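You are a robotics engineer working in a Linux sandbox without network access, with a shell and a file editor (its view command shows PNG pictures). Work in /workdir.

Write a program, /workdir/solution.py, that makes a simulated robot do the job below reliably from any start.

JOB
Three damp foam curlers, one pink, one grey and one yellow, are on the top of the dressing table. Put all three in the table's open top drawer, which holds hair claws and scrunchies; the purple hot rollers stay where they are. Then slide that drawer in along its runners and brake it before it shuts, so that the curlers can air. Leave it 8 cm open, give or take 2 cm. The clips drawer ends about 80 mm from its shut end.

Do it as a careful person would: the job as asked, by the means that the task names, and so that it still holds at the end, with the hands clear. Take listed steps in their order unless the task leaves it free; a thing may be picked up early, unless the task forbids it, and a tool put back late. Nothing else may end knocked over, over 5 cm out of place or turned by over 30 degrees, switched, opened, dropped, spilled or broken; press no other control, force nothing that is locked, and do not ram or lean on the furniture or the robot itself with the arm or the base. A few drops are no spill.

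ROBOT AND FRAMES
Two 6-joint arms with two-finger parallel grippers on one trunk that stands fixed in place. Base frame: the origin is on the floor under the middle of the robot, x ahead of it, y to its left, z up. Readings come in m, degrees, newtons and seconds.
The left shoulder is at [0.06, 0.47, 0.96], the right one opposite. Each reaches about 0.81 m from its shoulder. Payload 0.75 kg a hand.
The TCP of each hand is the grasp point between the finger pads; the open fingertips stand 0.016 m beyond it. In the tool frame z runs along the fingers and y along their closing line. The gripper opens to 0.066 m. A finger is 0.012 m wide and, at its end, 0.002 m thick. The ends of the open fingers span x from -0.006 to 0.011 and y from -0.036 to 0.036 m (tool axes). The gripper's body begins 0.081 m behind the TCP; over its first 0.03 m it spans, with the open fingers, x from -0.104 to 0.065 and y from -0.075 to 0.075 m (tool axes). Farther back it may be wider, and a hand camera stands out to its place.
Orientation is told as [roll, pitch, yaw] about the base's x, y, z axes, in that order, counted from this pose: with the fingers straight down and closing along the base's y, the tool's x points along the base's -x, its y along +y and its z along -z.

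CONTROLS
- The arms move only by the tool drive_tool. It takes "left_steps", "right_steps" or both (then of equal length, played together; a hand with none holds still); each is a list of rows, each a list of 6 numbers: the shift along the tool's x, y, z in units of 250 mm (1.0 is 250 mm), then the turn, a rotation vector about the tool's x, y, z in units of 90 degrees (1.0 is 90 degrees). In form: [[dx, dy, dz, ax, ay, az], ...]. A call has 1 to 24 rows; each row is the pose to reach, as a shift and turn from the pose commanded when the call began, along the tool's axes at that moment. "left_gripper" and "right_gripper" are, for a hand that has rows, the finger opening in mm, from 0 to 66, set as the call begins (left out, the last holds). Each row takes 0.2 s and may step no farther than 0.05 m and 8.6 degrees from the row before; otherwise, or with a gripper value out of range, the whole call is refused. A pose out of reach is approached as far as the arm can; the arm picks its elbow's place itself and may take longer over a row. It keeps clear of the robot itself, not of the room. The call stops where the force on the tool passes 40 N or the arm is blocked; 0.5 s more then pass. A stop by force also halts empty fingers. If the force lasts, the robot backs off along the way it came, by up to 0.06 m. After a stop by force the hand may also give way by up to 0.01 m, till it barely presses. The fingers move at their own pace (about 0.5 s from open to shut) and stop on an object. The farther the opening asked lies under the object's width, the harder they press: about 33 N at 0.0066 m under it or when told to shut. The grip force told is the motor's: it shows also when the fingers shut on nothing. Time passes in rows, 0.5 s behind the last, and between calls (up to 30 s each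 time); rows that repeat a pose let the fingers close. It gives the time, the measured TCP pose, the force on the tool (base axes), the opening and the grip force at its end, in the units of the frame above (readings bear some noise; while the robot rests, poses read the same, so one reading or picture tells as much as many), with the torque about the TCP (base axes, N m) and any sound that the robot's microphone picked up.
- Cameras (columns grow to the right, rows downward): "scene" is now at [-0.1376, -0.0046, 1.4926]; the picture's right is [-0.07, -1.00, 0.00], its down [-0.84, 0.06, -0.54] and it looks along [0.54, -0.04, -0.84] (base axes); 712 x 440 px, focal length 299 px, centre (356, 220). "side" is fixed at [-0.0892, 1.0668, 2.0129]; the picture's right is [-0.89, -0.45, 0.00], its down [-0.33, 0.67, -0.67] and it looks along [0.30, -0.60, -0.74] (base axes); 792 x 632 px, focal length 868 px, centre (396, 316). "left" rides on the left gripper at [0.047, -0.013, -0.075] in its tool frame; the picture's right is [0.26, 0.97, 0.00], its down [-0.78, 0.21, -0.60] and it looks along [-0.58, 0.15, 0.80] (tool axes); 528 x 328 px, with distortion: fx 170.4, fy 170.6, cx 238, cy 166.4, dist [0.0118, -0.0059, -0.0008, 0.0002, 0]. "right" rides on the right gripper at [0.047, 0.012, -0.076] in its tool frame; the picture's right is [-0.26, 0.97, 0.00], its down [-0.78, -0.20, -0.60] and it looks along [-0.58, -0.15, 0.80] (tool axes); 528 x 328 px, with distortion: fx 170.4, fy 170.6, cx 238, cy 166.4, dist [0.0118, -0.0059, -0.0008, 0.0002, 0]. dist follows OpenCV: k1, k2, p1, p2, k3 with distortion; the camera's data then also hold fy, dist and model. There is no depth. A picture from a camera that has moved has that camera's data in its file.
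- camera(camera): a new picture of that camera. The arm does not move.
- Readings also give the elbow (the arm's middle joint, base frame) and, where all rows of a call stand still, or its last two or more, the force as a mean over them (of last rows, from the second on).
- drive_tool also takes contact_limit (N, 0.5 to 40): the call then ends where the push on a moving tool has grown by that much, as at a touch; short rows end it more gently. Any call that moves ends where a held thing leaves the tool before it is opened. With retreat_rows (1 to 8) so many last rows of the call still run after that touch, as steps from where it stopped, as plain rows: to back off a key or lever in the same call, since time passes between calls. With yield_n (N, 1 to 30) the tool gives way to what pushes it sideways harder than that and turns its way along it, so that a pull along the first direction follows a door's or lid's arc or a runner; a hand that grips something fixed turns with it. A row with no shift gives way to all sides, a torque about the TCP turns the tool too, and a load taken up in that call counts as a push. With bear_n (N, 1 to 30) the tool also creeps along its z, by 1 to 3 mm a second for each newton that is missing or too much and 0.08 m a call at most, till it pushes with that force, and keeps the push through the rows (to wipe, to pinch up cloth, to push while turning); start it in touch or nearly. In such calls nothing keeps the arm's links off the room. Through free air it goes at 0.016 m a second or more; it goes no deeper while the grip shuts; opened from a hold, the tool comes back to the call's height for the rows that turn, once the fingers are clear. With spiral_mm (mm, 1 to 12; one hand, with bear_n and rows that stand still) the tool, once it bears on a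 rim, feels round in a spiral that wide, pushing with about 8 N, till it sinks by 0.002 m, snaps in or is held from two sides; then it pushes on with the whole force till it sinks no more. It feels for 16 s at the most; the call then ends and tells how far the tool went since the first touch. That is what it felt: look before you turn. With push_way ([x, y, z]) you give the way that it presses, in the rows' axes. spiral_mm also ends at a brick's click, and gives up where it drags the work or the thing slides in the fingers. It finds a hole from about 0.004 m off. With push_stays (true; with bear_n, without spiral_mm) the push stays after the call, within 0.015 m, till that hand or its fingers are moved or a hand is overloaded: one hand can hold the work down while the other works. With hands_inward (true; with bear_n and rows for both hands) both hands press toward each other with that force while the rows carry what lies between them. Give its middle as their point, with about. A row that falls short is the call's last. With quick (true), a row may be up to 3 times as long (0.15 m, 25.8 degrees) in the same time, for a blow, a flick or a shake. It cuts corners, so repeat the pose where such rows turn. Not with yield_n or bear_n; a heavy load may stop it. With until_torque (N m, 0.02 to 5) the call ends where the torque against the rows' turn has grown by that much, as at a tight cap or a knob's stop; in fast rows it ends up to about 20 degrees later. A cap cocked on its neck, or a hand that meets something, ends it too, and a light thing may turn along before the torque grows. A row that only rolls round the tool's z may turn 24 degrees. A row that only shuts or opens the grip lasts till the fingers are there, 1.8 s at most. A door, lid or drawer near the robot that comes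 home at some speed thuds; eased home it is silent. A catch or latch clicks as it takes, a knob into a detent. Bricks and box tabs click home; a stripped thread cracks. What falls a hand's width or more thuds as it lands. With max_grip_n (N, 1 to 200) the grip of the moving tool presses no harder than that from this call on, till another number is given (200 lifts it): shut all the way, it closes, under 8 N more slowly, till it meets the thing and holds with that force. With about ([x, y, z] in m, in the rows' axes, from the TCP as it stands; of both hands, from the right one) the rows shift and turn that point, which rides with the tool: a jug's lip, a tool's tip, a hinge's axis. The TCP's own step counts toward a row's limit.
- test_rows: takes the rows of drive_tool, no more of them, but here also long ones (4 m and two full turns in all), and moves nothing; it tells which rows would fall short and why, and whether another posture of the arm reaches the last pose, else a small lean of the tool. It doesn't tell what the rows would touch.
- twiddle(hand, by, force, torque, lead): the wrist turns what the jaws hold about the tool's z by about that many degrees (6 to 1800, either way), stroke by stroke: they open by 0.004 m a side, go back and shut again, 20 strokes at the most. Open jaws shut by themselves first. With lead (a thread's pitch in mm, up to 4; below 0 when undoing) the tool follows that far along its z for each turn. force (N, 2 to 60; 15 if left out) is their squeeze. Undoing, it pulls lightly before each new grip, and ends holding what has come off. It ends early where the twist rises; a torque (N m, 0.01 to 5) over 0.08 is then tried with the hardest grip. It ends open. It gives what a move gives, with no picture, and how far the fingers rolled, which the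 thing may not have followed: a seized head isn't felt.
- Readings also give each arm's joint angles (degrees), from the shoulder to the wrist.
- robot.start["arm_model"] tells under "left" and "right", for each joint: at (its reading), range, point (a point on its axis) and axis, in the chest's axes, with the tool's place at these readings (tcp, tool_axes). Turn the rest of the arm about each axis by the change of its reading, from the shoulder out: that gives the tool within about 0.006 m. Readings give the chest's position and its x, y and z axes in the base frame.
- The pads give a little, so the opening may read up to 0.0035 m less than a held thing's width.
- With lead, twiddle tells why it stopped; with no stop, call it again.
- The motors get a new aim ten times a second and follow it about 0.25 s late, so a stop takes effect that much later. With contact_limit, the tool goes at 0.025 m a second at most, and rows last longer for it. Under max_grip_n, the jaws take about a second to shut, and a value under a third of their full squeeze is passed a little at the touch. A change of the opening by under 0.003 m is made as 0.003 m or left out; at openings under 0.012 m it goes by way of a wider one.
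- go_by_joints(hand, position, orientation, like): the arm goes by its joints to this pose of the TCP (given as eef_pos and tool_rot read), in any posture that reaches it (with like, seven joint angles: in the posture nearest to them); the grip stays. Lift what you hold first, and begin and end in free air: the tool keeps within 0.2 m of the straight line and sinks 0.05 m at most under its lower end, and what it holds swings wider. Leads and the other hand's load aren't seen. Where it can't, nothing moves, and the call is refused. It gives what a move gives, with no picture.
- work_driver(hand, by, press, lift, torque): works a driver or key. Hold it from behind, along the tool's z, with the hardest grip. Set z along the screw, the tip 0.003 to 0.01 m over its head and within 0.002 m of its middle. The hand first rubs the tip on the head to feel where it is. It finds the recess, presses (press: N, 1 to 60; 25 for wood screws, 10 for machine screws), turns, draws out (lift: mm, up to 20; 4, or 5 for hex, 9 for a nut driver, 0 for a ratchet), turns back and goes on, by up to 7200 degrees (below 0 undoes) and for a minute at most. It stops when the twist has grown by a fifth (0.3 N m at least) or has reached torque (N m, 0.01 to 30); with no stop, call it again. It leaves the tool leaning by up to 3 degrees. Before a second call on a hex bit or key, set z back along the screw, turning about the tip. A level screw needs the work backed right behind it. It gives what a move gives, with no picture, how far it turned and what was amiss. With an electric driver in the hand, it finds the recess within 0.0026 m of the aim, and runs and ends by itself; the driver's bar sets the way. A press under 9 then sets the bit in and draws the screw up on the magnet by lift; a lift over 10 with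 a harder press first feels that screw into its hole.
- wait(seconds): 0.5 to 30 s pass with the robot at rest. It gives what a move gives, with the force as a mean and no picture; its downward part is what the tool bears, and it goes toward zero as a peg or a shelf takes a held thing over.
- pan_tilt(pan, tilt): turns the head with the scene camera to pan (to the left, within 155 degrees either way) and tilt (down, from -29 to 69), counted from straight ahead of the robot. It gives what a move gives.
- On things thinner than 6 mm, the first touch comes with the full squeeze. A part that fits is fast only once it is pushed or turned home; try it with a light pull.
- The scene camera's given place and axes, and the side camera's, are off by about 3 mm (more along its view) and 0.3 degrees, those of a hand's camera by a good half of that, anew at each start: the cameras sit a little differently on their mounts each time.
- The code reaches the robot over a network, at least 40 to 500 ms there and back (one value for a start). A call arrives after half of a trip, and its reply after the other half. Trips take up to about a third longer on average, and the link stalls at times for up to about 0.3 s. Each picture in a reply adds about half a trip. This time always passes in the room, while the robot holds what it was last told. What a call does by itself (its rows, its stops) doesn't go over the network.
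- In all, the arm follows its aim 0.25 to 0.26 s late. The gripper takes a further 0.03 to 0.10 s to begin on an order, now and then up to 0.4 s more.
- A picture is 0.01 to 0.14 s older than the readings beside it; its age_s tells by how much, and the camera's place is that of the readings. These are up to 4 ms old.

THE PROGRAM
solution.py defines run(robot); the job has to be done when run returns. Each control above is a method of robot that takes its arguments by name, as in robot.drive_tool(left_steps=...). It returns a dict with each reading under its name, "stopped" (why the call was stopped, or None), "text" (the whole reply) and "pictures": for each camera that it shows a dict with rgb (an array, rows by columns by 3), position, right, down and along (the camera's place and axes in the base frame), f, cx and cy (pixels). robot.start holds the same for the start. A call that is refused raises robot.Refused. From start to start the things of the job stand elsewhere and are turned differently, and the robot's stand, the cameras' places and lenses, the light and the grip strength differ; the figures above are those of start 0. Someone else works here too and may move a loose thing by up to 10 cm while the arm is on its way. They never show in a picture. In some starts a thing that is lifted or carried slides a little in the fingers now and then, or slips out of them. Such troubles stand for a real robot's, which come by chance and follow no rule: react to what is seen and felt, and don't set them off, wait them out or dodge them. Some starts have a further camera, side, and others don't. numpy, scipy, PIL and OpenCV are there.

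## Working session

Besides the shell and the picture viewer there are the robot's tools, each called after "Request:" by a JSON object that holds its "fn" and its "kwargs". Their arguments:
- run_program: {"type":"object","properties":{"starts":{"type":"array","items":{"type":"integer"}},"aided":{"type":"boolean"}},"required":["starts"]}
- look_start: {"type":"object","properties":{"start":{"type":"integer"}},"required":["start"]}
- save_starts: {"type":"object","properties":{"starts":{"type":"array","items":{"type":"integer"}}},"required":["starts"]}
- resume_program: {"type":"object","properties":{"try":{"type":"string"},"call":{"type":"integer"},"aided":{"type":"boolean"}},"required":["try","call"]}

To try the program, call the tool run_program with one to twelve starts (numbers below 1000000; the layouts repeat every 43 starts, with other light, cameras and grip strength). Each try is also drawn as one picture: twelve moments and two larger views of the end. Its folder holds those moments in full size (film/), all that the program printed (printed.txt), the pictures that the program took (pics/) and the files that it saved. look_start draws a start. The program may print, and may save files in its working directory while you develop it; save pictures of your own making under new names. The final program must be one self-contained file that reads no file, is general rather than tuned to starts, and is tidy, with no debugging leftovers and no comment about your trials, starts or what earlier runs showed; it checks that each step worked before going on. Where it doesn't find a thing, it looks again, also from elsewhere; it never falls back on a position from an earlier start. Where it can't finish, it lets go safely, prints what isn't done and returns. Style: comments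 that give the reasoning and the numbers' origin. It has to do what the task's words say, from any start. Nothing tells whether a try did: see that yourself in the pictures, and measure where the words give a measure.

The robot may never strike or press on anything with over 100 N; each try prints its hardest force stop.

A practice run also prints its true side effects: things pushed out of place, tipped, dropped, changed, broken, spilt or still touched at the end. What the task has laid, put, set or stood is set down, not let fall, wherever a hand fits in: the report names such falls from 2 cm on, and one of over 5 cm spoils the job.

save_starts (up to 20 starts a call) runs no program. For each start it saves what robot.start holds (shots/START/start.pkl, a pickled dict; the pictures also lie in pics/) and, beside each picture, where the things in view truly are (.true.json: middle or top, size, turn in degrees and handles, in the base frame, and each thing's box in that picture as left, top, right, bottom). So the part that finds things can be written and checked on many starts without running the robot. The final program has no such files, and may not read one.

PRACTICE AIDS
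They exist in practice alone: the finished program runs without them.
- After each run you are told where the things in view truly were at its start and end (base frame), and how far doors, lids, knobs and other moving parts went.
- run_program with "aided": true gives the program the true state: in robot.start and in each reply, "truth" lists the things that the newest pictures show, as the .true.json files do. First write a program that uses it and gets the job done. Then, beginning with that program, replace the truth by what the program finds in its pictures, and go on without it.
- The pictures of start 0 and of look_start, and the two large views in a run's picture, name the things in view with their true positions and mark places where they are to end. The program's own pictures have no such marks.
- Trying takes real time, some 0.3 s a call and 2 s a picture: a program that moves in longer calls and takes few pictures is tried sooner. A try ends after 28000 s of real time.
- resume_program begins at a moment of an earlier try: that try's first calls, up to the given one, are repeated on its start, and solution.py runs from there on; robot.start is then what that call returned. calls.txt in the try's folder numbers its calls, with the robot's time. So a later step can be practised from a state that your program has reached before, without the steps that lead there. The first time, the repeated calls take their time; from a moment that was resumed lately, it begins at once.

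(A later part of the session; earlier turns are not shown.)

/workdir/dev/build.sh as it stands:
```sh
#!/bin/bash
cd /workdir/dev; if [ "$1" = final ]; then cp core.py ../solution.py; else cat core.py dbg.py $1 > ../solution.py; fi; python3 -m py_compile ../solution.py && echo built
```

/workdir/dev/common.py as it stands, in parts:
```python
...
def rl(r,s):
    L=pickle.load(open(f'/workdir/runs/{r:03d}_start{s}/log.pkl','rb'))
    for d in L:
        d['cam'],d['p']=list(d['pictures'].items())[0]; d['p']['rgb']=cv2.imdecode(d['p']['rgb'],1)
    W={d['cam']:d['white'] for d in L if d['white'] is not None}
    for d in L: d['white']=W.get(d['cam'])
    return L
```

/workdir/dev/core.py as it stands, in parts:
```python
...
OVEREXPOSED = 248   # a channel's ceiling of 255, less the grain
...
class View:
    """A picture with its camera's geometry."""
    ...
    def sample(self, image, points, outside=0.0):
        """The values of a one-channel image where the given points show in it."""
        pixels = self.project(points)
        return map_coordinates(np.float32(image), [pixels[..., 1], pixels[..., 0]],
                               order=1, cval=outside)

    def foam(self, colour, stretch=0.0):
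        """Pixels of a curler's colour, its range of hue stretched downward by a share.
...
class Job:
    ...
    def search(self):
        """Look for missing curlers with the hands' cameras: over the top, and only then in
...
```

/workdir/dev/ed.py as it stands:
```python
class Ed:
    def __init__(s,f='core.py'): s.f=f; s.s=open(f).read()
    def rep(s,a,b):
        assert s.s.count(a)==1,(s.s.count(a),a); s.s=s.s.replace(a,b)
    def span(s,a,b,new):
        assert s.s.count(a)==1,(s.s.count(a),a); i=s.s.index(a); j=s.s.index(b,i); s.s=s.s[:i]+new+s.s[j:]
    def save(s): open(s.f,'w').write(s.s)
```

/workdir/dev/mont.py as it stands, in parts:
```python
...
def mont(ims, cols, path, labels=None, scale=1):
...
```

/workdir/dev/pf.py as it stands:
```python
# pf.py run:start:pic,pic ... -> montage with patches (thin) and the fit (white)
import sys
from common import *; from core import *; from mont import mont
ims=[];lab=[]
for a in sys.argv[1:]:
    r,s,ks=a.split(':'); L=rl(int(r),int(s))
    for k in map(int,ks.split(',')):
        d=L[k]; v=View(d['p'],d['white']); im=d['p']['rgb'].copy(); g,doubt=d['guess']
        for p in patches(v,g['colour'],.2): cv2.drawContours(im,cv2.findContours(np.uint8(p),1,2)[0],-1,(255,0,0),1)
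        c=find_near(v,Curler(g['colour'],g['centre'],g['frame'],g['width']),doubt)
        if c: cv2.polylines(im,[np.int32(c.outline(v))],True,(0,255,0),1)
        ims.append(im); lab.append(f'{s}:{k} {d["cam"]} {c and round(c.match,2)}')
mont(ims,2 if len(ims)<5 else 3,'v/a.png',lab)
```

View /workdir/dev/v/a.png

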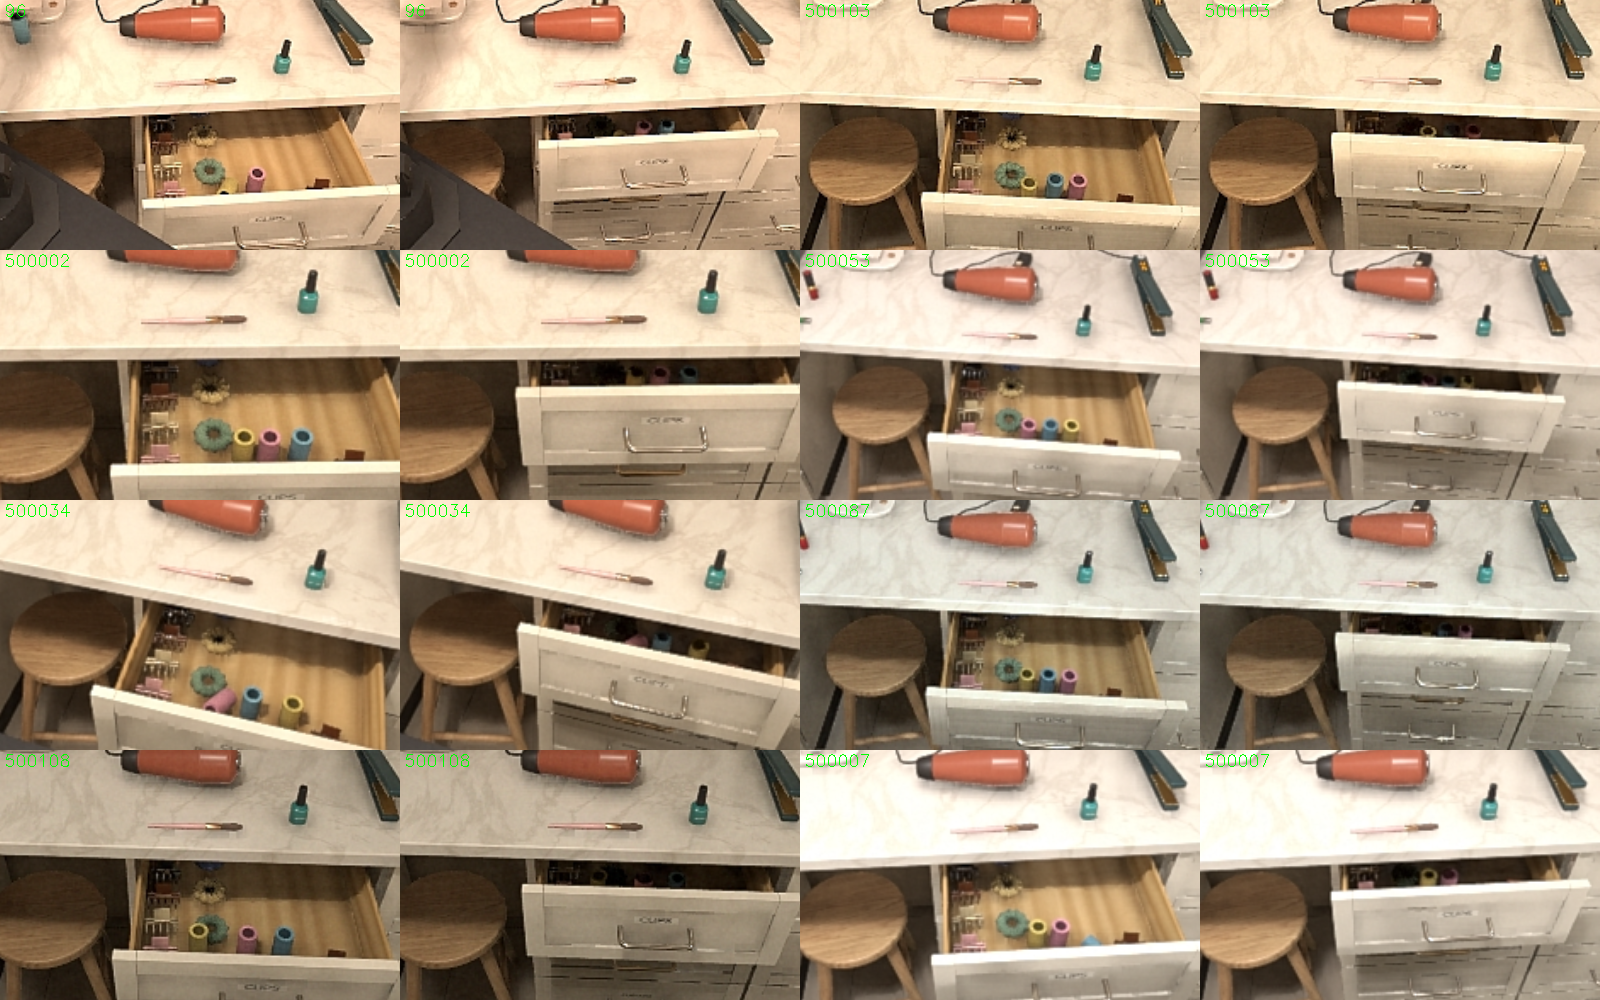

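```bash
cd /workdir/runs && for s in 96 500034 500007 500108; do echo == $s; python3 - <<EOF
L=open('029_start$s/trace.txt').read().split('\n')
I=[i for i,l in enumerate(L) if 'fingers (0.05,' in l and 'lower' in L[i-1]]
for n,i in enumerate(I):
    k=max(k for k in range(i) if 'find_near' in L[k]); print(L[k][:150]); print(L[k+1][:100])
    if (n==0 and $s!=500007) or (n==2 and $s==500007): print('\n'.join(l[:150] for l in L[i-2:i+3]))
EOF
done; grep -n -B6 -A4 'find_near None' 029_start500103/trace.txt 029_start500053/trace.txt | cut -d- -f3- | cut -c1-150
```

```text
== 96
     find_near yellow [ -89.7   38.5 1011.2] tilt 19 m 0.93 tool [ 6.1 -1.   9.1] [23.   0.8] 
     plan_berth left [-72.2  15.1 709.5] tilt 5 score 48.6 
42.2 l lower<stow at [-72  12 709] err [-3.2  0.5 -5. ] 1deg F [-15  13  19] op 0.0185 q [ 40  42 100 -22  31   4] 
42.9 l lower<stow at [-71  11 703] err [-3.2  0.9  1.2] 1deg F [-3  4 11] op 0.0189 q [ 40  43 100 -23  30   8] 
44.7 l fingers (0.05,) 0.0496 0.0659 0.1 
46.9 l stow<deliver at [-72  21 750] err [ 7.5 -4.9 17.9] 2deg F [12 -9 -9] op 0.0496 q [ 39  36 101 -18  38   2] 
49.2 l stow<deliver at [-72  18 916] err [ 3.3 -1.6  3.4] 1deg F [-1  1 -9] op 0.0496 q [ 40  18  94 -13  61  -7] 
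     find_near pink [ -90.   -16.6 1005.4] tilt 19 m 0.96 tool [ 8.9 -0.5 14.4] [24.1 -0.3] 
     plan_berth left [-72.5 -38.8 715.1] tilt 10 score 45.5 
     find_near grey [ -91.5  -47.4 1006.3] tilt 18 m 0.97 tool [ 8.9 -0.7  6.7] [27.7 -0.3] 
     plan_berth left [-72.9 -83.7 708.3] tilt 15 score 41.6 
== 500034
     find_near pink [ -92.3   53.6 1017.6] tilt 20 m 0.97 tool [10.7 -0.1 11.4] [30.4 -0.5] 
     plan_berth left [-71.9  19.4 713.1] tilt 15 score 46.9 
56.4 l lower<stow at [-73  22 727] err [ 3.7 -1.8  1.1] 1deg F [-9 13  6] op 0.0202 q [ 49  45  88  -1  26 -38] 
58.2 l lower<stow at [-71  16 711] err [-3.4  1.5 -2.4] 1deg F [-10  13  10] op 0.0205 q [ 49  48  87  -1  24 -37] 
60.2 l fingers (0.05,) 0.0504 0.066 0.1 
62.7 l stow<deliver at [-74  22 753] err [ 8.1 -7.1 16.9] 1deg F [ 10 -12  -9] op 0.0504 q [ 49  42  89  -2  29 -37] 
65.5 l stow<deliver at [-73  20 913] err [ 2.5 -2.9  5.6] 1deg F [-2  1 -9] op 0.0504 q [ 50  27  81  -1  52 -39] 
     find_near grey [ -86.8   -6.8 1012.2] tilt 21 m 0.93 tool [ 8.4 -0.   9.7] [33.5 -2.8] 
     plan_berth left [-71.9 -30.5 711.1] tilt 15 score 43.8 
     find_near yellow [ -92.3  -71.3 1000.6] tilt 11 m 0.94 tool [ 1.  -0.3 19.6] [3.9 2.4] 
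     plan_berth right [-71.1 -61.9 717.6] tilt 0 score 44.5 
== 500007
     find_near yellow [-83.5  28.2 991.4] tilt 11 m 0.80 tool [ 0.1 -0.8 18.6] [-4.1  1.3] 
     plan_berth right [-71.1  27.7 713.7] tilt 0 score 52.5 
     find_near pink [-83.1  -2.6 993.2] tilt 13 m 0.95 tool [ 1.3 -1.  17.8] [0.3 0. ] 
     plan_berth right [-71.1  -9.3 716. ] tilt -5 score 49.3 
     find_near grey [-86.6 -38.3 997.6] tilt 15 m 0.97 tool [ 2.3 -0.5 15.5] [0.2 1.2] 
     plan_berth right [-71.3 -49.5 713.7] tilt -10 score 44.0 
331.3 r lower<stow at [-73 -50 730] err [0.9 1.8 0. ] 0deg F [-6 -6  6] op 0.0191 q [ 41  36 107 -27  36 -25] 
333.1 r lower<stow at [-69 -48 711] err [-1.1 -2.  -2.2] 0deg F [-8 -8 11] op 0.0191 q [ 41  40 105 -29  34 -23] 
335.4 r fingers (0.05,) 0.0661 0.0499 0.2 
337.7 r stow<deliver at [-74 -49 758] err [-2.2  6.  13.6] 1deg F [ 9  8 -9] op 0.0499 q [ 41  32 107 -25  40 -28] 
340.5 r stow<deliver at [-72 -51 917] err [2.  1.7 2.3] 1deg F [ 0  0 -9] op 0.0499 q [ 41  14 100 -17  64 -40] 
== 500108
     find_near pink [-102.6   19.6  988.8] tilt 12 m 0.94 tool [ 0.2  0.  15. ] [3.6 0.9] 
     plan_berth right [-72.8  32.1 713.5] tilt 0 score 53.1 
102.2 r lower<stow at [-70  33 717] err [-1.  -2.9 -2.1] 1deg F [-5 -5  5] op 0.0193 q [ 46  61  57 -11  52 -39] 
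103.5 r lower<stow at [-72  31 707] err [0.5 0.  0.8] 0deg F [-16 -17   6] op 0.0193 q [ 46  62  56 -11  52 -39] 
104.7 r fingers (0.05,) 0.0655 0.0504 0.0 
107.2 r stow<deliver at [-77  27 748] err [ 4.5  9.9 23.3] 2deg F [ 7  7 -8] op 0.0504 q [ 46  57  57 -10  57 -40] 
109.9 r stow<deliver at [-74  31 917] err [0.5 2.4 2.3] 1deg F [ 0 -1 -7] op 0.0504 q [ 46  45  47  -9  78 -44] 
     find_near grey [-87.7 -31.8 986.1] tilt 11 m 0.97 tool [ 0.8  0.1 16.4] [4.1 0.9] 
     plan_berth right [-72.8 -32.  714.8] tilt 0 score 48.2 
     find_near yellow [ -90.7   71.8 1006.6] tilt 14 m 0.94 tool [ 7.1  1.5 12.7] [25.6 -0.3] 
     plan_berth right [-75.7 117.4 713.6] tilt 30 score 44.9 
  [pic 8 left] 
     find_resting pink [231.7 347.1 888.7] tilt 3 m 0.95 tool [-47.6  97.4 146.2] [28.4 -3.4] 
     find_resting grey [132.1 283.  890. ] tilt 3 m 0.98 tool [  4.7  -3.6 113.2] [30.  -3.6] 
64.1 l fingers (0.066,) 0.066 0.066 0.1 
65.2 l close_in<pick at [107 295 948] err [4.  0.2 2.2] 0deg F [-22  12  -4] op 0.066 q [25 41 52  0 56  0] 
  [pic 9 left] 
029_start500103/trace.txt:71:     find_near None 
66.0 l fingers (0.066,) 0.066 0.066 0.0 
67.2 l pick<stow_curlers at [ 94 300 989] err [13.3 -0.9 27.3] 3deg F [ 0  0 -8] op 0.066 q [25 40 46  0 65  0] 
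71.5 l park<survey at [-274  709 1123] err [3.7 5.  6.7] 4deg F [ 1  0 -8] op 0.066 q [-37 -21  99   3 102 -37] 
  [pic 10 scene] 

     find_near pink [-94.5  86.9 984.1] tilt 46 m 0.88 tool [ -1.4  -4.1 113.4] [-6.2 -8.1] 
200.2 r close_in<take_from at [ -99   29 1031] err [ 3.7  1.8 -5.3] 0deg F [-12  -8  -2] op 0.0658 q [32 17 87 55 53  7] 
  [pic 28 right] 
     find_near pink [-94.1  86.5 989.6] tilt 52 m 0.80 tool [-3.4  0.6 70.5] [-5.4 -1.2] 
201.6 r close_in<take_from at [ -94   58 1009] err [-0.2 -0.9 -0.2] 1deg F [-13 -11  -1] op 0.0658 q [35 22 83 55 50  7] 
  [pic 29 right] 
029_start500103/trace.txt:187:     find_near None 
203.2 l fingers (0,) 0.0164 0.0658 8.0 
203.9 r fingers (0.066,) 0.0164 0.0658 0.0 
205.1 r take_from<hand_over at [-100    0 1046] err [-2.9 -5.5 11.2] 1deg F [14  9  0] op 0.0658 q [29 14 88 54 57  8] 
206.0 r take_from<hand_over at [ -88  -22 1070] err [ 1.1 -4.5 -1. ] 1deg F [-3  0 -7] op 0.0658 q [24 14 87 60 64  2] 
```

```bash
cd /workdir/dev && sed -n 160,225p ../runs/029_start500103/trace.txt | cut -c1-140; python3 pf.py 29:500103:26,27,28,29,32,33
```

```text
172.1 l close_in<pick at [214 359 927] err [-0.2  0.1  1.2] 0deg F [-28   8   0] op 0.066 q [17 51 48  1 31 -1] 
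  [pic 24 left] 
     find_near pink [226.6 354.5 898.6] tilt 3 m 0.98 tool [13.6 -1.2 28.1] [49.  -4.9] 
173.2 l close_in<pick at [229 355 913] err [-0.3  0.7  1.3] 0deg F [-31   8   0] op 0.066 q [17 56 39  1 33 -1] 
  [pic 25 left] 
     find_near pink [227.6 354.5 897.8] tilt 4 m 0.99 tool [12.9 -1.2  9.2] [51.2 -5.7] 
178.1 l fingers (0,) 0.0182 0.0499 7.1 
180.1 l pick<stow_curlers at [218 360 949] err [26.3  0.3 20.7] 3deg F [14 -4 -5] op 0.0192 q [16 53 37  1 41 -1] 
181.3 l pick<stow_curlers at [ 165  376 1028] err [-6.7  1.7 -4.8] 1deg F [25 -7  2] op 0.0169 q [16 33 61  0 34 -1] 
     plan_berth left [-72.3  89.  710.6] tilt 15 score -15.6 
     plan_berth right [-71.5 -53.  712.5] tilt 0 score 46.6 
183.6 l bring_over_drawer<hand_over at [  24  179 1039] err [ -8.2  -1.8 -19.1] 2deg F [-17  15  -6] op 0.0164 q [38 30 60 -1 47  0] 
186.0 l bring_over_drawer<hand_over at [-85 101 999] err [1.5 3.7 0. ] 1deg F [-17  16  -4] op 0.0164 q [ 41  34  59  32  61 -57] 
189.5 l hand_over<deliver at [-89  96 979] err [ 0.5 17.6 10.7] 2deg F [ 18 -11  -4] op 0.0164 q [ 36  33  81  82  50 -14] 
192.9 l hand_over<deliver at [ -89   99 1000] err [0.2 0.9 0.3] 0deg F [ 13 -10  -5] op 0.0164 q [36 30 82 82 49 76] 
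193.8 r fingers (0.066,) 0.0164 0.0658 0.1 
197.8 r take_from<hand_over at [ -90  -22 1066] err [ 2.6 -7.4  0.3] 2deg F [-14  -6  -3] op 0.0658 q [24 14 87 60 64  2] 
  [pic 26 right] 
     find_near pink [-102.8   77.9  995.9] tilt 53 m 0.89 tool [ 11.4  -6.8 123.1] [-2.2 -4.5] 
198.8 r take_from<hand_over at [ -97   -2 1054] err [-5.5 -0.9  5.1] 1deg F [9 4 2] op 0.0658 q [28 14 87 55 59  6] 
  [pic 27 right] 
     find_near pink [-94.5  86.9 984.1] tilt 46 m 0.88 tool [ -1.4  -4.1 113.4] [-6.2 -8.1] 
200.2 r close_in<take_from at [ -99   29 1031] err [ 3.7  1.8 -5.3] 0deg F [-12  -8  -2] op 0.0658 q [32 17 87 55 53  7] 
  [pic 28 right] 
     find_near pink [-94.1  86.5 989.6] tilt 52 m 0.80 tool [-3.4  0.6 70.5] [-5.4 -1.2] 
201.6 r close_in<take_from at [ -94   58 1009] err [-0.2 -0.9 -0.2] 1deg F [-13 -11  -1] op 0.0658 q [35 22 83 55 50  7] 
  [pic 29 right] 
     find_near None 
203.2 l fingers (0,) 0.0164 0.0658 8.0 
203.9 r fingers (0.066,) 0.0164 0.0658 0.0 
205.1 r take_from<hand_over at [-100    0 1046] err [-2.9 -5.5 11.2] 1deg F [14  9  0] op 0.0658 q [29 14 88 54 57  8] 
206.0 r take_from<hand_over at [ -88  -22 1070] err [ 1.1 -4.5 -1. ] 1deg F [-3  0 -7] op 0.0658 q [24 14 87 60 64  2] 
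  [pic 30 right] 
     find_near pink [-104.7   76.4 1005.3] tilt 66 m 0.94 tool [ 14.6  -4.5 118.2] [-0.2  7.1] 
207.1 r take_from<hand_over at [ -99  -17 1051] err [-2.1  3.9 -0.6] 1deg F [16  6  0] op 0.0658 q [ 23  14  96  73  61 -11] 
  [pic 31 right] 
     find_near pink [-104.    81.9 1002. ] tilt 63 m 0.90 tool [  3.4  -4.7 111. ] [-3.1 -3.3] 
208.5 r close_in<take_from at [-105   15 1042] err [ 3.4  9.  -8.7] 1deg F [-12  -7   0] op 0.0658 q [ 28  16  95  75  57 -12] 
  [pic 32 right] 
     find_near pink [-101.3   87.6 1000.9] tilt 65 m 0.87 tool [-4.3 -9.8 83.1] [-0.7 -1.5] 
210.0 r close_in<take_from at [ -99   57 1015] err [0.2 0.8 0.6] 0deg F [-12  -9   0] op 0.0658 q [ 32  22  90  76  52 -11] 
  [pic 33 right] 
     find_near pink [ -99.9   86.9 1001. ] tilt 65 m 0.88 tool [ 0.1 -1.2 32.8] [-2.2 -1.4] 
211.2 r close_in<take_from at [ -98   74 1006] err [-0.2 -0.4 -0.1] 0deg F [-12 -10   0] op 0.0658 q [ 34  25  87  76  51 -10] 
  [pic 34 right] 
     find_near pink [ -99.5   85.8 1001.2] tilt 64 m 0.86 tool [ 1.3 -0.1 12.9] [-4.3 -2.1] 
216.1 r fingers (0,) 0.0169 0.0294 7.7 
217.4 l fingers (0.020399999999999998,) 0.0221 0.025 8.4 
219.3 l fingers (0.0256,) 0.0273 0.0205 4.9 
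220.2 l fingers (0.066,) 0.066 0.019 0.1 
221.8 l take_from<hand_over at [-91 157 966] err [2.5 1.6 1.7] 0deg F [ 14 -10  -5] op 0.066 q [30 27 95 88 53 64] 
225.3 l hand_over<deliver at [ -86  272 1053] err [-1.4 -1.9 -3.5] 1deg F [15 -6 -2] op 0.066 q [ 16  13 100  77  68 -17] 
228.9 l hand_over<deliver at [ -88  272 1045] err [ 4.9 -0.4  1.8] 1deg F [11 -2 -2] op 0.066 q [ 24  13  84  38  69 -75] 
     plan_berth right [-71.5 -55.2 710.4] tilt 0 score 46.6 
233.3 r bring_over_drawer<line_up at [ -89  -52 1004] err [-2.8  0.8 15.4] 2deg F [17 14  4] op 0.019 q [ 42  22  69  -8  80 -46] 
  [pic 35 right] 
     find_near pink [-83.5 -57.5 986.8] tilt 11 m 0.97 tool [ 4.7 -2.  18.8] [-5.   0.9] 
     plan_berth right [-71.5 -53.  716.8] tilt 0 score 46.6 
234.9 r stow<deliver at [-71 -51 939] err [ -1.7  -4.  -18.9] 2deg F [1 2 5] op 0.019 q [ 41  24  80  -9  63 -46] 
236.9 r stow<deliver at [-71 -54 842] err [1.  0.2 0.8] 0deg F [0 0 4] op 0.019 q [ 41  32  86 -10  52 -43] 
238.2 r lower<stow at [-70 -53 820] err [ 0.7 -1.5 -0.1] 0deg F [2 2 6] op 0.019 q [ 41  35  86 -11  49 -42] 
239.6 r lower<stow at [-69 -52 799] err [-0.1 -1.5  0.2] 0deg F [3 1 5] op 0.019 q [ 41  37  87 -11  46 -41] 
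240.9 r lower<stow at [-72 -52 777] err [-0.1  1.4  0.3] 0deg F [2 0 4] op 0.019 q [ 41  39  88 -12  43 -40] 
242.2 r lower<stow at [-75 -55 752] err [2.1 4.8 1.4] 1deg F [-9 -9  5] op 0.019 q [ 41  42  88 -12  41 -40] 
243.6 r lower<stow at [-71 -52 730] err [-0.6 -0.2  0.6] 0deg F [-10  -9   6] op 0.019 q [ 41  45  86 -13  38 -39] 
244.7 r lower<stow at [-69 -51 713] err [-1.2 -2.5 -1.2] 1deg F [-6 -4  5] op 0.019 q [ 41  47  86 -15  36 -37] 
```

View /workdir/dev/v/a.png

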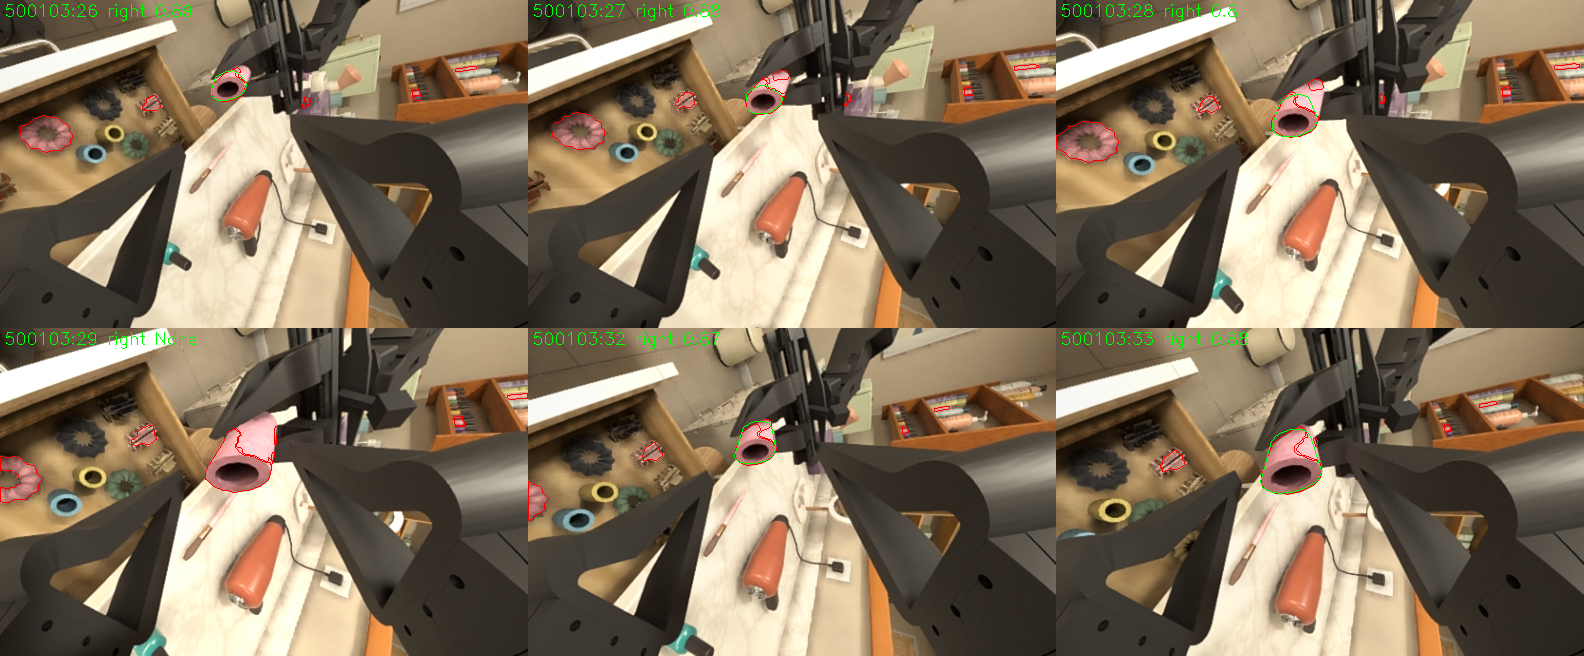

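```bash
cd /workdir/dev && cat > h13.py <<'EOF'
from common import *; from core import *
np.set_printoptions(precision=2,suppress=True,linewidth=200)
L=rl(29,500103); d=L[29]; v=View(d['p'],d['white']); print(d['white'])
for x in range(222,280,5): y=108; print(x,d['p']['rgb'][y,x],v.rgb[y,x]/d['white'],v.hue[y,x].round(),v.saturation[y,x].round(2))
# B-G on overexposed pixels other than pink
for s in (96,500087,500007,500034,500108,500002,500053,500103):
    for cam in('scene','left','right'):
        A=[]
        for d in rl(29,s):
            if d['cam']==cam and d['white'] is not None:
                v=View(d['p'],d['white']); m=(v.raw[...,0]>=248)&~binary_dilation(v.foam('pink',.36),iterations=12); c=v.rgb[m]/d['white']; A+=list((c[:,2]-c[:,1])[v.raw[m][:,1]<248])
        if len(A)>1000: print(s,cam,len(A),np.percentile(A,[1,50,90,99,99.9]))
EOF
python3 h13.py
```

```text
[271.6  243.93 212.59]
222 [98 79 60] [0.36 0.32 0.28] 30.0 0.22
227 [199 141 134] [0.69 0.54 0.59] 341.0 0.22
232 [237 164 161] [0.87 0.67 0.76] 334.0 0.23
237 [255 191 191] [0.94 0.78 0.9 ] 316.0 0.17
242 [255 199 200] [0.94 0.82 0.94] 301.0 0.13
247 [254 198 199] [0.94 0.81 0.94] 300.0 0.13
252 [255 205 206] [0.94 0.84 0.97] 300.0 0.13
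257 [254 210 210] [0.93 0.86 0.99] 300.0 0.13
262 [253 214 215] [0.94 0.88 1.02] 300.0 0.13
267 [255 208 209] [0.94 0.85 0.98] 300.0 0.13
272 [255 206 207] [0.94 0.84 0.96] 300.0 0.13
277 [42 27 24] [0.2  0.15 0.16] 350.0 0.23
96 scene 413780 [-0.3  -0.01  0.01  0.03  0.04]
96 left 86671 [-0.01  0.02  0.03  0.04  0.07]
500087 scene 54284 [-0.37 -0.35 -0.08  0.01  0.04]
500087 left 34260 [-0.06  0.01  0.04  0.07  0.09]
500087 right 13419 [-0.26  0.02  0.04  0.07  0.09]
500007 scene 219897 [-0.21 -0.    0.01  0.03  0.05]
500007 left 13724 [-0.02  0.    0.01  0.02  0.04]
500007 right 23763 [-0.34 -0.01  0.    0.02  0.03]
500034 scene 174229 [-0.08  0.01  0.02  0.04  0.05]
500034 left 105666 [-0.02  0.01  0.03  0.05  0.06]
500034 right 28799 [-0.01  0.02  0.04  0.1   0.15]
500108 left 21579 [-0.02  0.    0.01  0.02  0.05]
500108 right 108672 [-0.34  0.    0.02  0.03  0.07]
500002 scene 341194 [-0.26  0.01  0.02  0.03  0.05]
500002 left 104401 [-0.02  0.01  0.03  0.05  0.07]
500002 right 47302 [-0.31  0.    0.02  0.04  0.07]
500053 scene 134754 [-0.16  0.    0.02  0.03  0.04]
500053 left 6420 [-0.02  0.01  0.02  0.03  0.03]
500053 right 108263 [-0.18  0.01  0.04  0.07  0.07]
500103 scene 341680 [-0.33 -0.    0.01  0.03  0.05]
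500103 left 396925 [-0.07  0.    0.01  0.03  0.05]
500103 right 155736 [-0.28 -0.    0.02  0.04  0.09]
```

```bash
cd /workdir/dev && cp core.py core_v2.py && python3 - <<'EOF'
from ed import Ed
e=Ed()
e.rep('''        pale = (off < 10)''','''        if colour == "pink":  # with its red overexposed it shows as a faint magenta (300)
            full |= ((self.rgb[..., 0] > OVEREXPOSED) & (abs(self.hue - 310) < 15)
                     & (self.saturation > 0.09))
        pale = (off < 10)''')
e.save()
EOF
sed -i 's/core_v1/core_v2/g; s/core_v2.View(d\[.p.\],d\[.white.\])/core_v2.View(d["p"],W[cam])/' h16.py h17.py; python3 h17.py; python3 pf.py 29:500103:26,27,28,29,32,33; python3 h16.py
```

```text
18:4:16 look<line_up m 0.81 0.81 d 0 ang new 1 old 1
20:89:11 look<line_up m 0.77 0.77 d 0 ang new 4 old 4
20:93:11 look<line_up m 0.83 0.83 d 0 ang new 4 old 4
29:500053:10 look<take_from m 0.89 0.88 d 7 ang new 4 old 1
29:500103:9 look<close_in None None
29:500103:26 look<take_from m 0.93 0.90 d 10 ang new 7 old 6
29:500103:27 look<take_from m 0.93 0.86 d 22 ang new 12 old 7
29:500103:28 look<close_in m 0.94 0.84 d 15 ang new 22 old 3
29:500103:29 look<close_in 0.96 None
29:500103:30 look<take_from m 0.94 0.92 d 15 ang new 7 old 10
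29:500103:31 look<take_from m 0.94 0.90 d 3 ang new 2 old 5
29:500103:32 look<close_in m 0.94 0.86 d 4 ang new 4 old 1
29:500103:34 look<close_in m 0.97 0.86 d 2 ang new 3 old 2
20:100:3 look<close_in None None
20:100:24 look<close_in m 0.95 0.95 d 0 ang new 21 old 21
20:100:26 look<take_from m 0.96 0.96 d 0 ang new 23 old 23
20:105:9 look<close_in None None
22:2207:29 look<close_in m 0.93 0.87 d 4 ang new 2 old 3
29:500007:11 look<line_up m 0.80 0.80 d 0 ang new 5 old 5
583 [[0.77 0.89 0.94 0.97]
 [0.77 0.86 0.94 0.97]]
handdecoy 15 [0.22 0.22 0.25 0.38 0.64 0.75]
handgrey 110 [0.39 0.41 0.52 0.68 0.79 1.02]
handmatch 255 [0.9  0.92 0.95 0.97 0.98 0.99]
handmatch1 255 [0.9  0.92 0.95 0.97 0.98 0.99]
handpink 68 [0.45 0.46 0.54 0.65 0.8  0.9 ]
handyellow 77 [0.46 0.48 0.56 0.68 0.82 0.86]
scenedecoy 273 [0.31 0.32 0.35 0.38 0.39 0.42]
scenegrey 108 [0.51 0.51 0.74 0.8  0.86 0.91]
scenematch 278 [0.69 0.75 0.89 0.94 0.97 0.99]
scenematch1 278 [0.69 0.75 0.89 0.94 0.97 0.99]
scenepink 86 [0.73 0.74 0.78 0.83 0.9  0.97]
sceneyellow 84 [0.69 0.7  0.75 0.82 0.88 0.95]
```

View /workdir/dev/v/a.png

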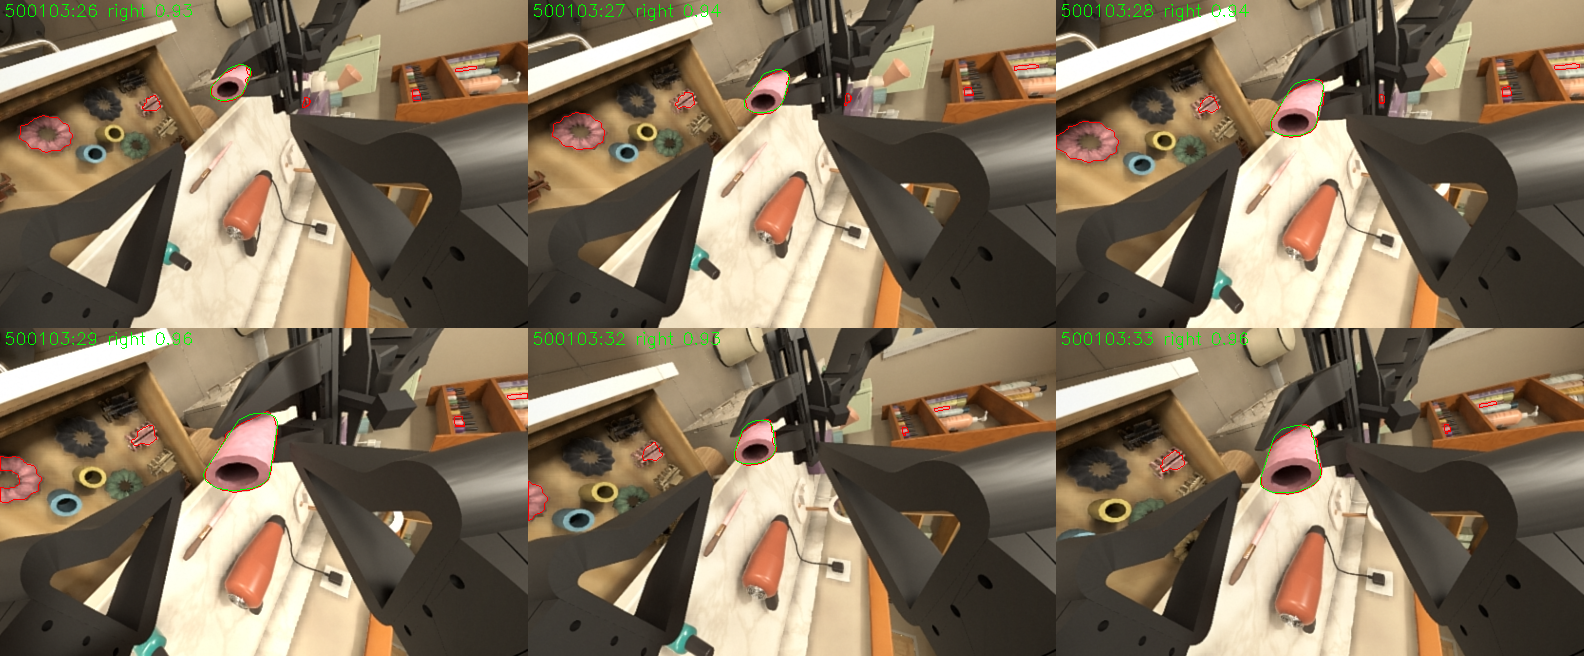

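```bash
cd /workdir/dev && grep -n -e 'find_resting yellow' -e 'find_near yellow' -B1 ../runs/029_start500053/trace.txt | grep -e yellow -e pic | cut -c1-120 | head -14;  grep -n -e 'find_resting grey' ../runs/029_start500103/trace.txt | cut -c1-100; python3 - <<'EOF'
from common import *; from mont import mont
A=rl(29,500103); B=rl(29,500053); C=rl(29,500007)
k=[i for i,d in enumerate(B) if 'close_in' in d['tag'] and 'survey' in B[i+1]['tag']][0]
mont([A[8]['p']['rgb'],A[9]['p']['rgb'],C[11]['p']['rgb'],B[k-1]['p']['rgb'],B[k]['p']['rgb'],B[10]['p']['rgb']],3,'v/a.png',['103:8','103:9','7:11','53 before','53 after','53:10'])
EOF
```

```text
9:     find_resting yellow [137.7 397.4 890.9] tilt 0 m 0.94 
21:     find_resting yellow [131.1 399.5 889. ] tilt 1 m 0.98 tool [ 25.8  -0.1 102. ] [37.  -1.7] 
23-  [pic 3 left] 
24:     find_near yellow [191.6 377.4 885.5] tilt 0 m 0.97 tool [-47.3  -2.9 101.7] [34.6  0. ] 
32:     find_resting yellow [196.3 375.5 890.9] tilt 0 m 0.89 
44:     find_resting yellow [189.  379.1 884.8] tilt 1 m 0.97 tool [  2.7 131.3 129.3] [40.8  0.9] 
111:     find_resting yellow [197.5 375.8 890.9] tilt 0 m 0.91 
120:     find_resting yellow [194.6 383.  891.4] tilt 1 m 0.96 tool [ 12.5  61.3 125. ] [69.8  2.1] 
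183:     find_resting yellow [196.5 375.5 890.9] tilt 0 m 0.90 
188-  [pic 28 left] 
189:     find_resting yellow [190.8 377.1 885. ] tilt 0 m 0.98 tool [31.1 -1.6 99. ] [51.2 -0.9] 
191-  [pic 29 left] 
192:     find_near yellow [192.8 377.1 884.9] tilt 0 m 0.98 tool [ 1.8  1.1 63.3] [49.7 -0. ] 
194-  [pic 30 left] 
8:     find_resting grey [121.2 290.5 891. ] tilt 0 m 0.96 
20:     find_resting grey [136.6 284.9 894.4] tilt 5 m 0.94 tool [-73.9  40.4 155.5] [28.7 -5.1] 
58:     find_resting grey [120.9 290.2 891. ] tilt 0 m 0.97 
67:     find_resting grey [132.1 283.  890. ] tilt 3 m 0.98 tool [  4.7  -3.6 113.2] [30.  -3.6] 
78:     find_resting grey [144.6 370.2 890.9] tilt 0 m 0.97 
88:     find_resting grey [153.6 366.7 889.4] tilt 3 m 0.97 tool [ 10.4   2.7 112.8] [29.5 -3. ] 
```

View /workdir/dev/v/a.png

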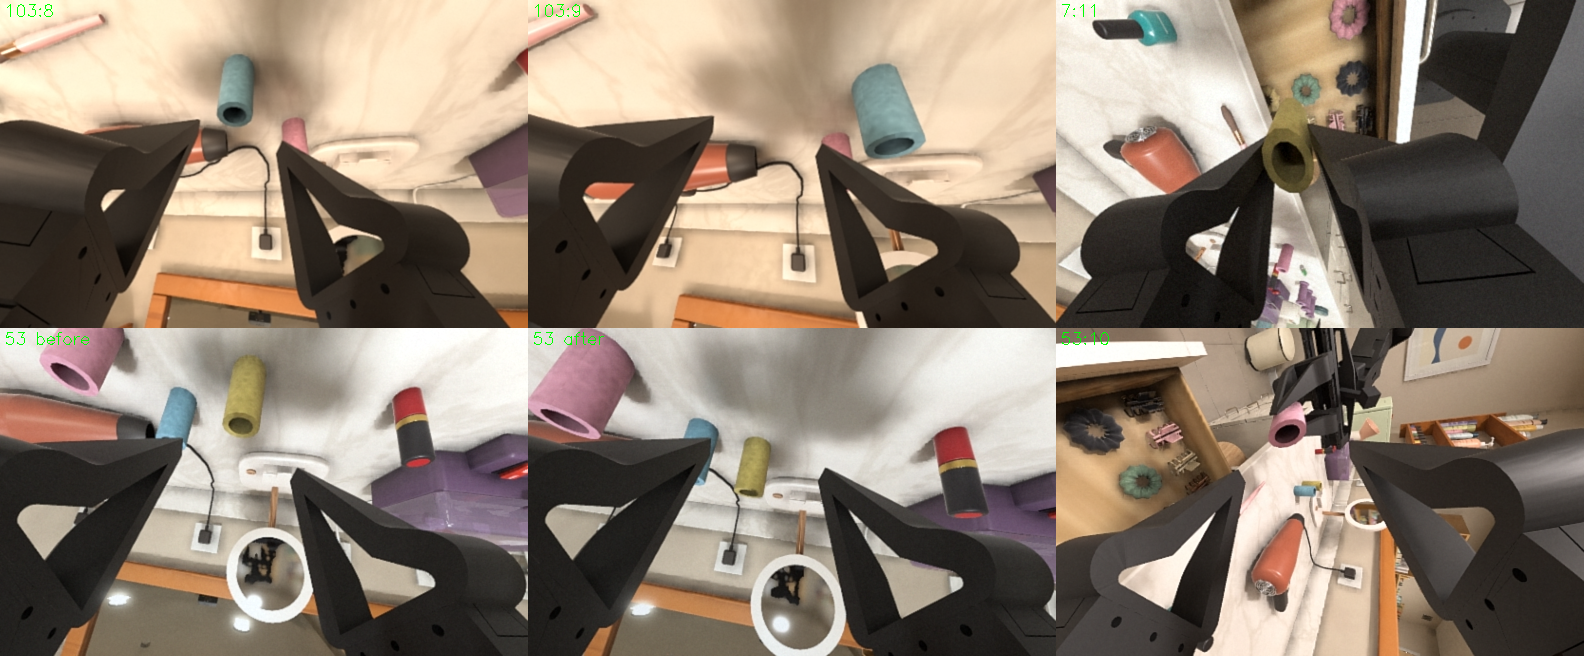

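```bash
cd /workdir/dev && cp core.py core_v3.py && ./build.sh final && cmp core.py ../solution.py && awk 'length>100' ../solution.py; python3 -m pyflakes ../solution.py 2>&1 | head; python3 - <<'EOF'
import re,ast,collections,random
s=open('/workdir/solution.py').read(); t=ast.parse(s)
names=set()
for n in ast.walk(t):
    if isinstance(n,(ast.FunctionDef,ast.ClassDef)): names.add(n.name)
    elif isinstance(n,ast.Name) and isinstance(n.ctx,ast.Store): names.add(n.id)
    elif isinstance(n,ast.Attribute) and isinstance(n.ctx,ast.Store): names.add(n.attr)
    elif isinstance(n,ast.alias): names.add(n.asname or n.name)
c=collections.Counter(re.findall(r'\w+',s)); print('used once:',[n for n in names if c[n]<2])
print([l for l in s.split('\n') if re.search(r'open\(|pickle|truth|trial|start \d|debug|TODO',l)])
random.seed(); L=random.sample(range(43),24); print([l+43*random.randrange(300,11000) for l in L])
EOF
python3 h14.py core | tail -22
```

```text
built
python3.13: No module named pyflakes
used once: []
[]
[87572, 75104, 247197, 116063, 132535, 375245, 353108, 290225, 399407, 390788, 320309, 186639, 296213, 289028, 254783, 22597, 108931, 383967, 255586, 224371, 357577, 238992, 240022, 456760]
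no table []
(16, 'scene', 'yellow') clip 0.00 None
(25, 'right', 'pink FALSE') clip 0.00 (array([0.11, 0.35, 0.88]), np.float64(0.9502487562189055))
(500020, 'scene', 'yellow') clip 0.00 None
(500033, 'scene', 'grey') clip 0.00 (np.float64(0.8846153846153846), np.False_, np.float64(200.3198471069336), np.float32(0.6478778), np.float64(0.02592525039046172))
(500044, 'scene', 'pink') clip 0.00 (np.float64(0.8820754716981132), np.False_, np.float64(335.5587158203125), np.float32(0.8468688), np.float64(0.0347339582395617))
(500065, 'scene', 'yellow') clip 0.00 None
(500094, 'right', 'yellow FALSE') clip 0.00 (array([0.06, 0.4 , 0.89]), np.float64(0.9565217391304348))
(500096, 'scene', 'pink') clip 0.00 (np.float64(0.7867298578199052), np.False_, np.float64(333.1478271484375), np.float32(0.71063715), np.float64(0.03684324404943278))
(500109, 'scene', 'grey FALSE') clip 0.00 (array([0.08, 0.93, 0.89]), np.float64(0.9090909090909091))
(500109, 'scene', 'yellow') clip 0.00 None
scene clip [0.   0.   0.   0.06 0.48 0.57]
scene pink 157 match [0.79 0.87 0.94] hue [325. 332. 336. 340. 343.] value [0.48 0.67 0.81]
scene grey 132 match [0.78 0.9  0.95] hue [199. 200. 201. 203. 204.] value [0.47 0.66 0.77]
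scene yellow 136 match [0.8  0.85 0.94] hue [47. 49. 51. 52. 55.] value [0.59 0.71 0.82]
hand clip [0.   0.05 0.32 0.34 0.37 0.55]
hand pink 41 match [0.9  0.93 0.96] hue [328. 329. 336. 340. 341.] value [0.58 0.6  0.78]
hand grey 22 match [0.91 0.93 0.96] hue [199. 200. 202. 203. 204.] value [0.53 0.6  0.8 ]
hand yellow 44 match [0.91 0.92 0.96] hue [48. 49. 51. 53. 56.] value [0.55 0.68 0.82]
```

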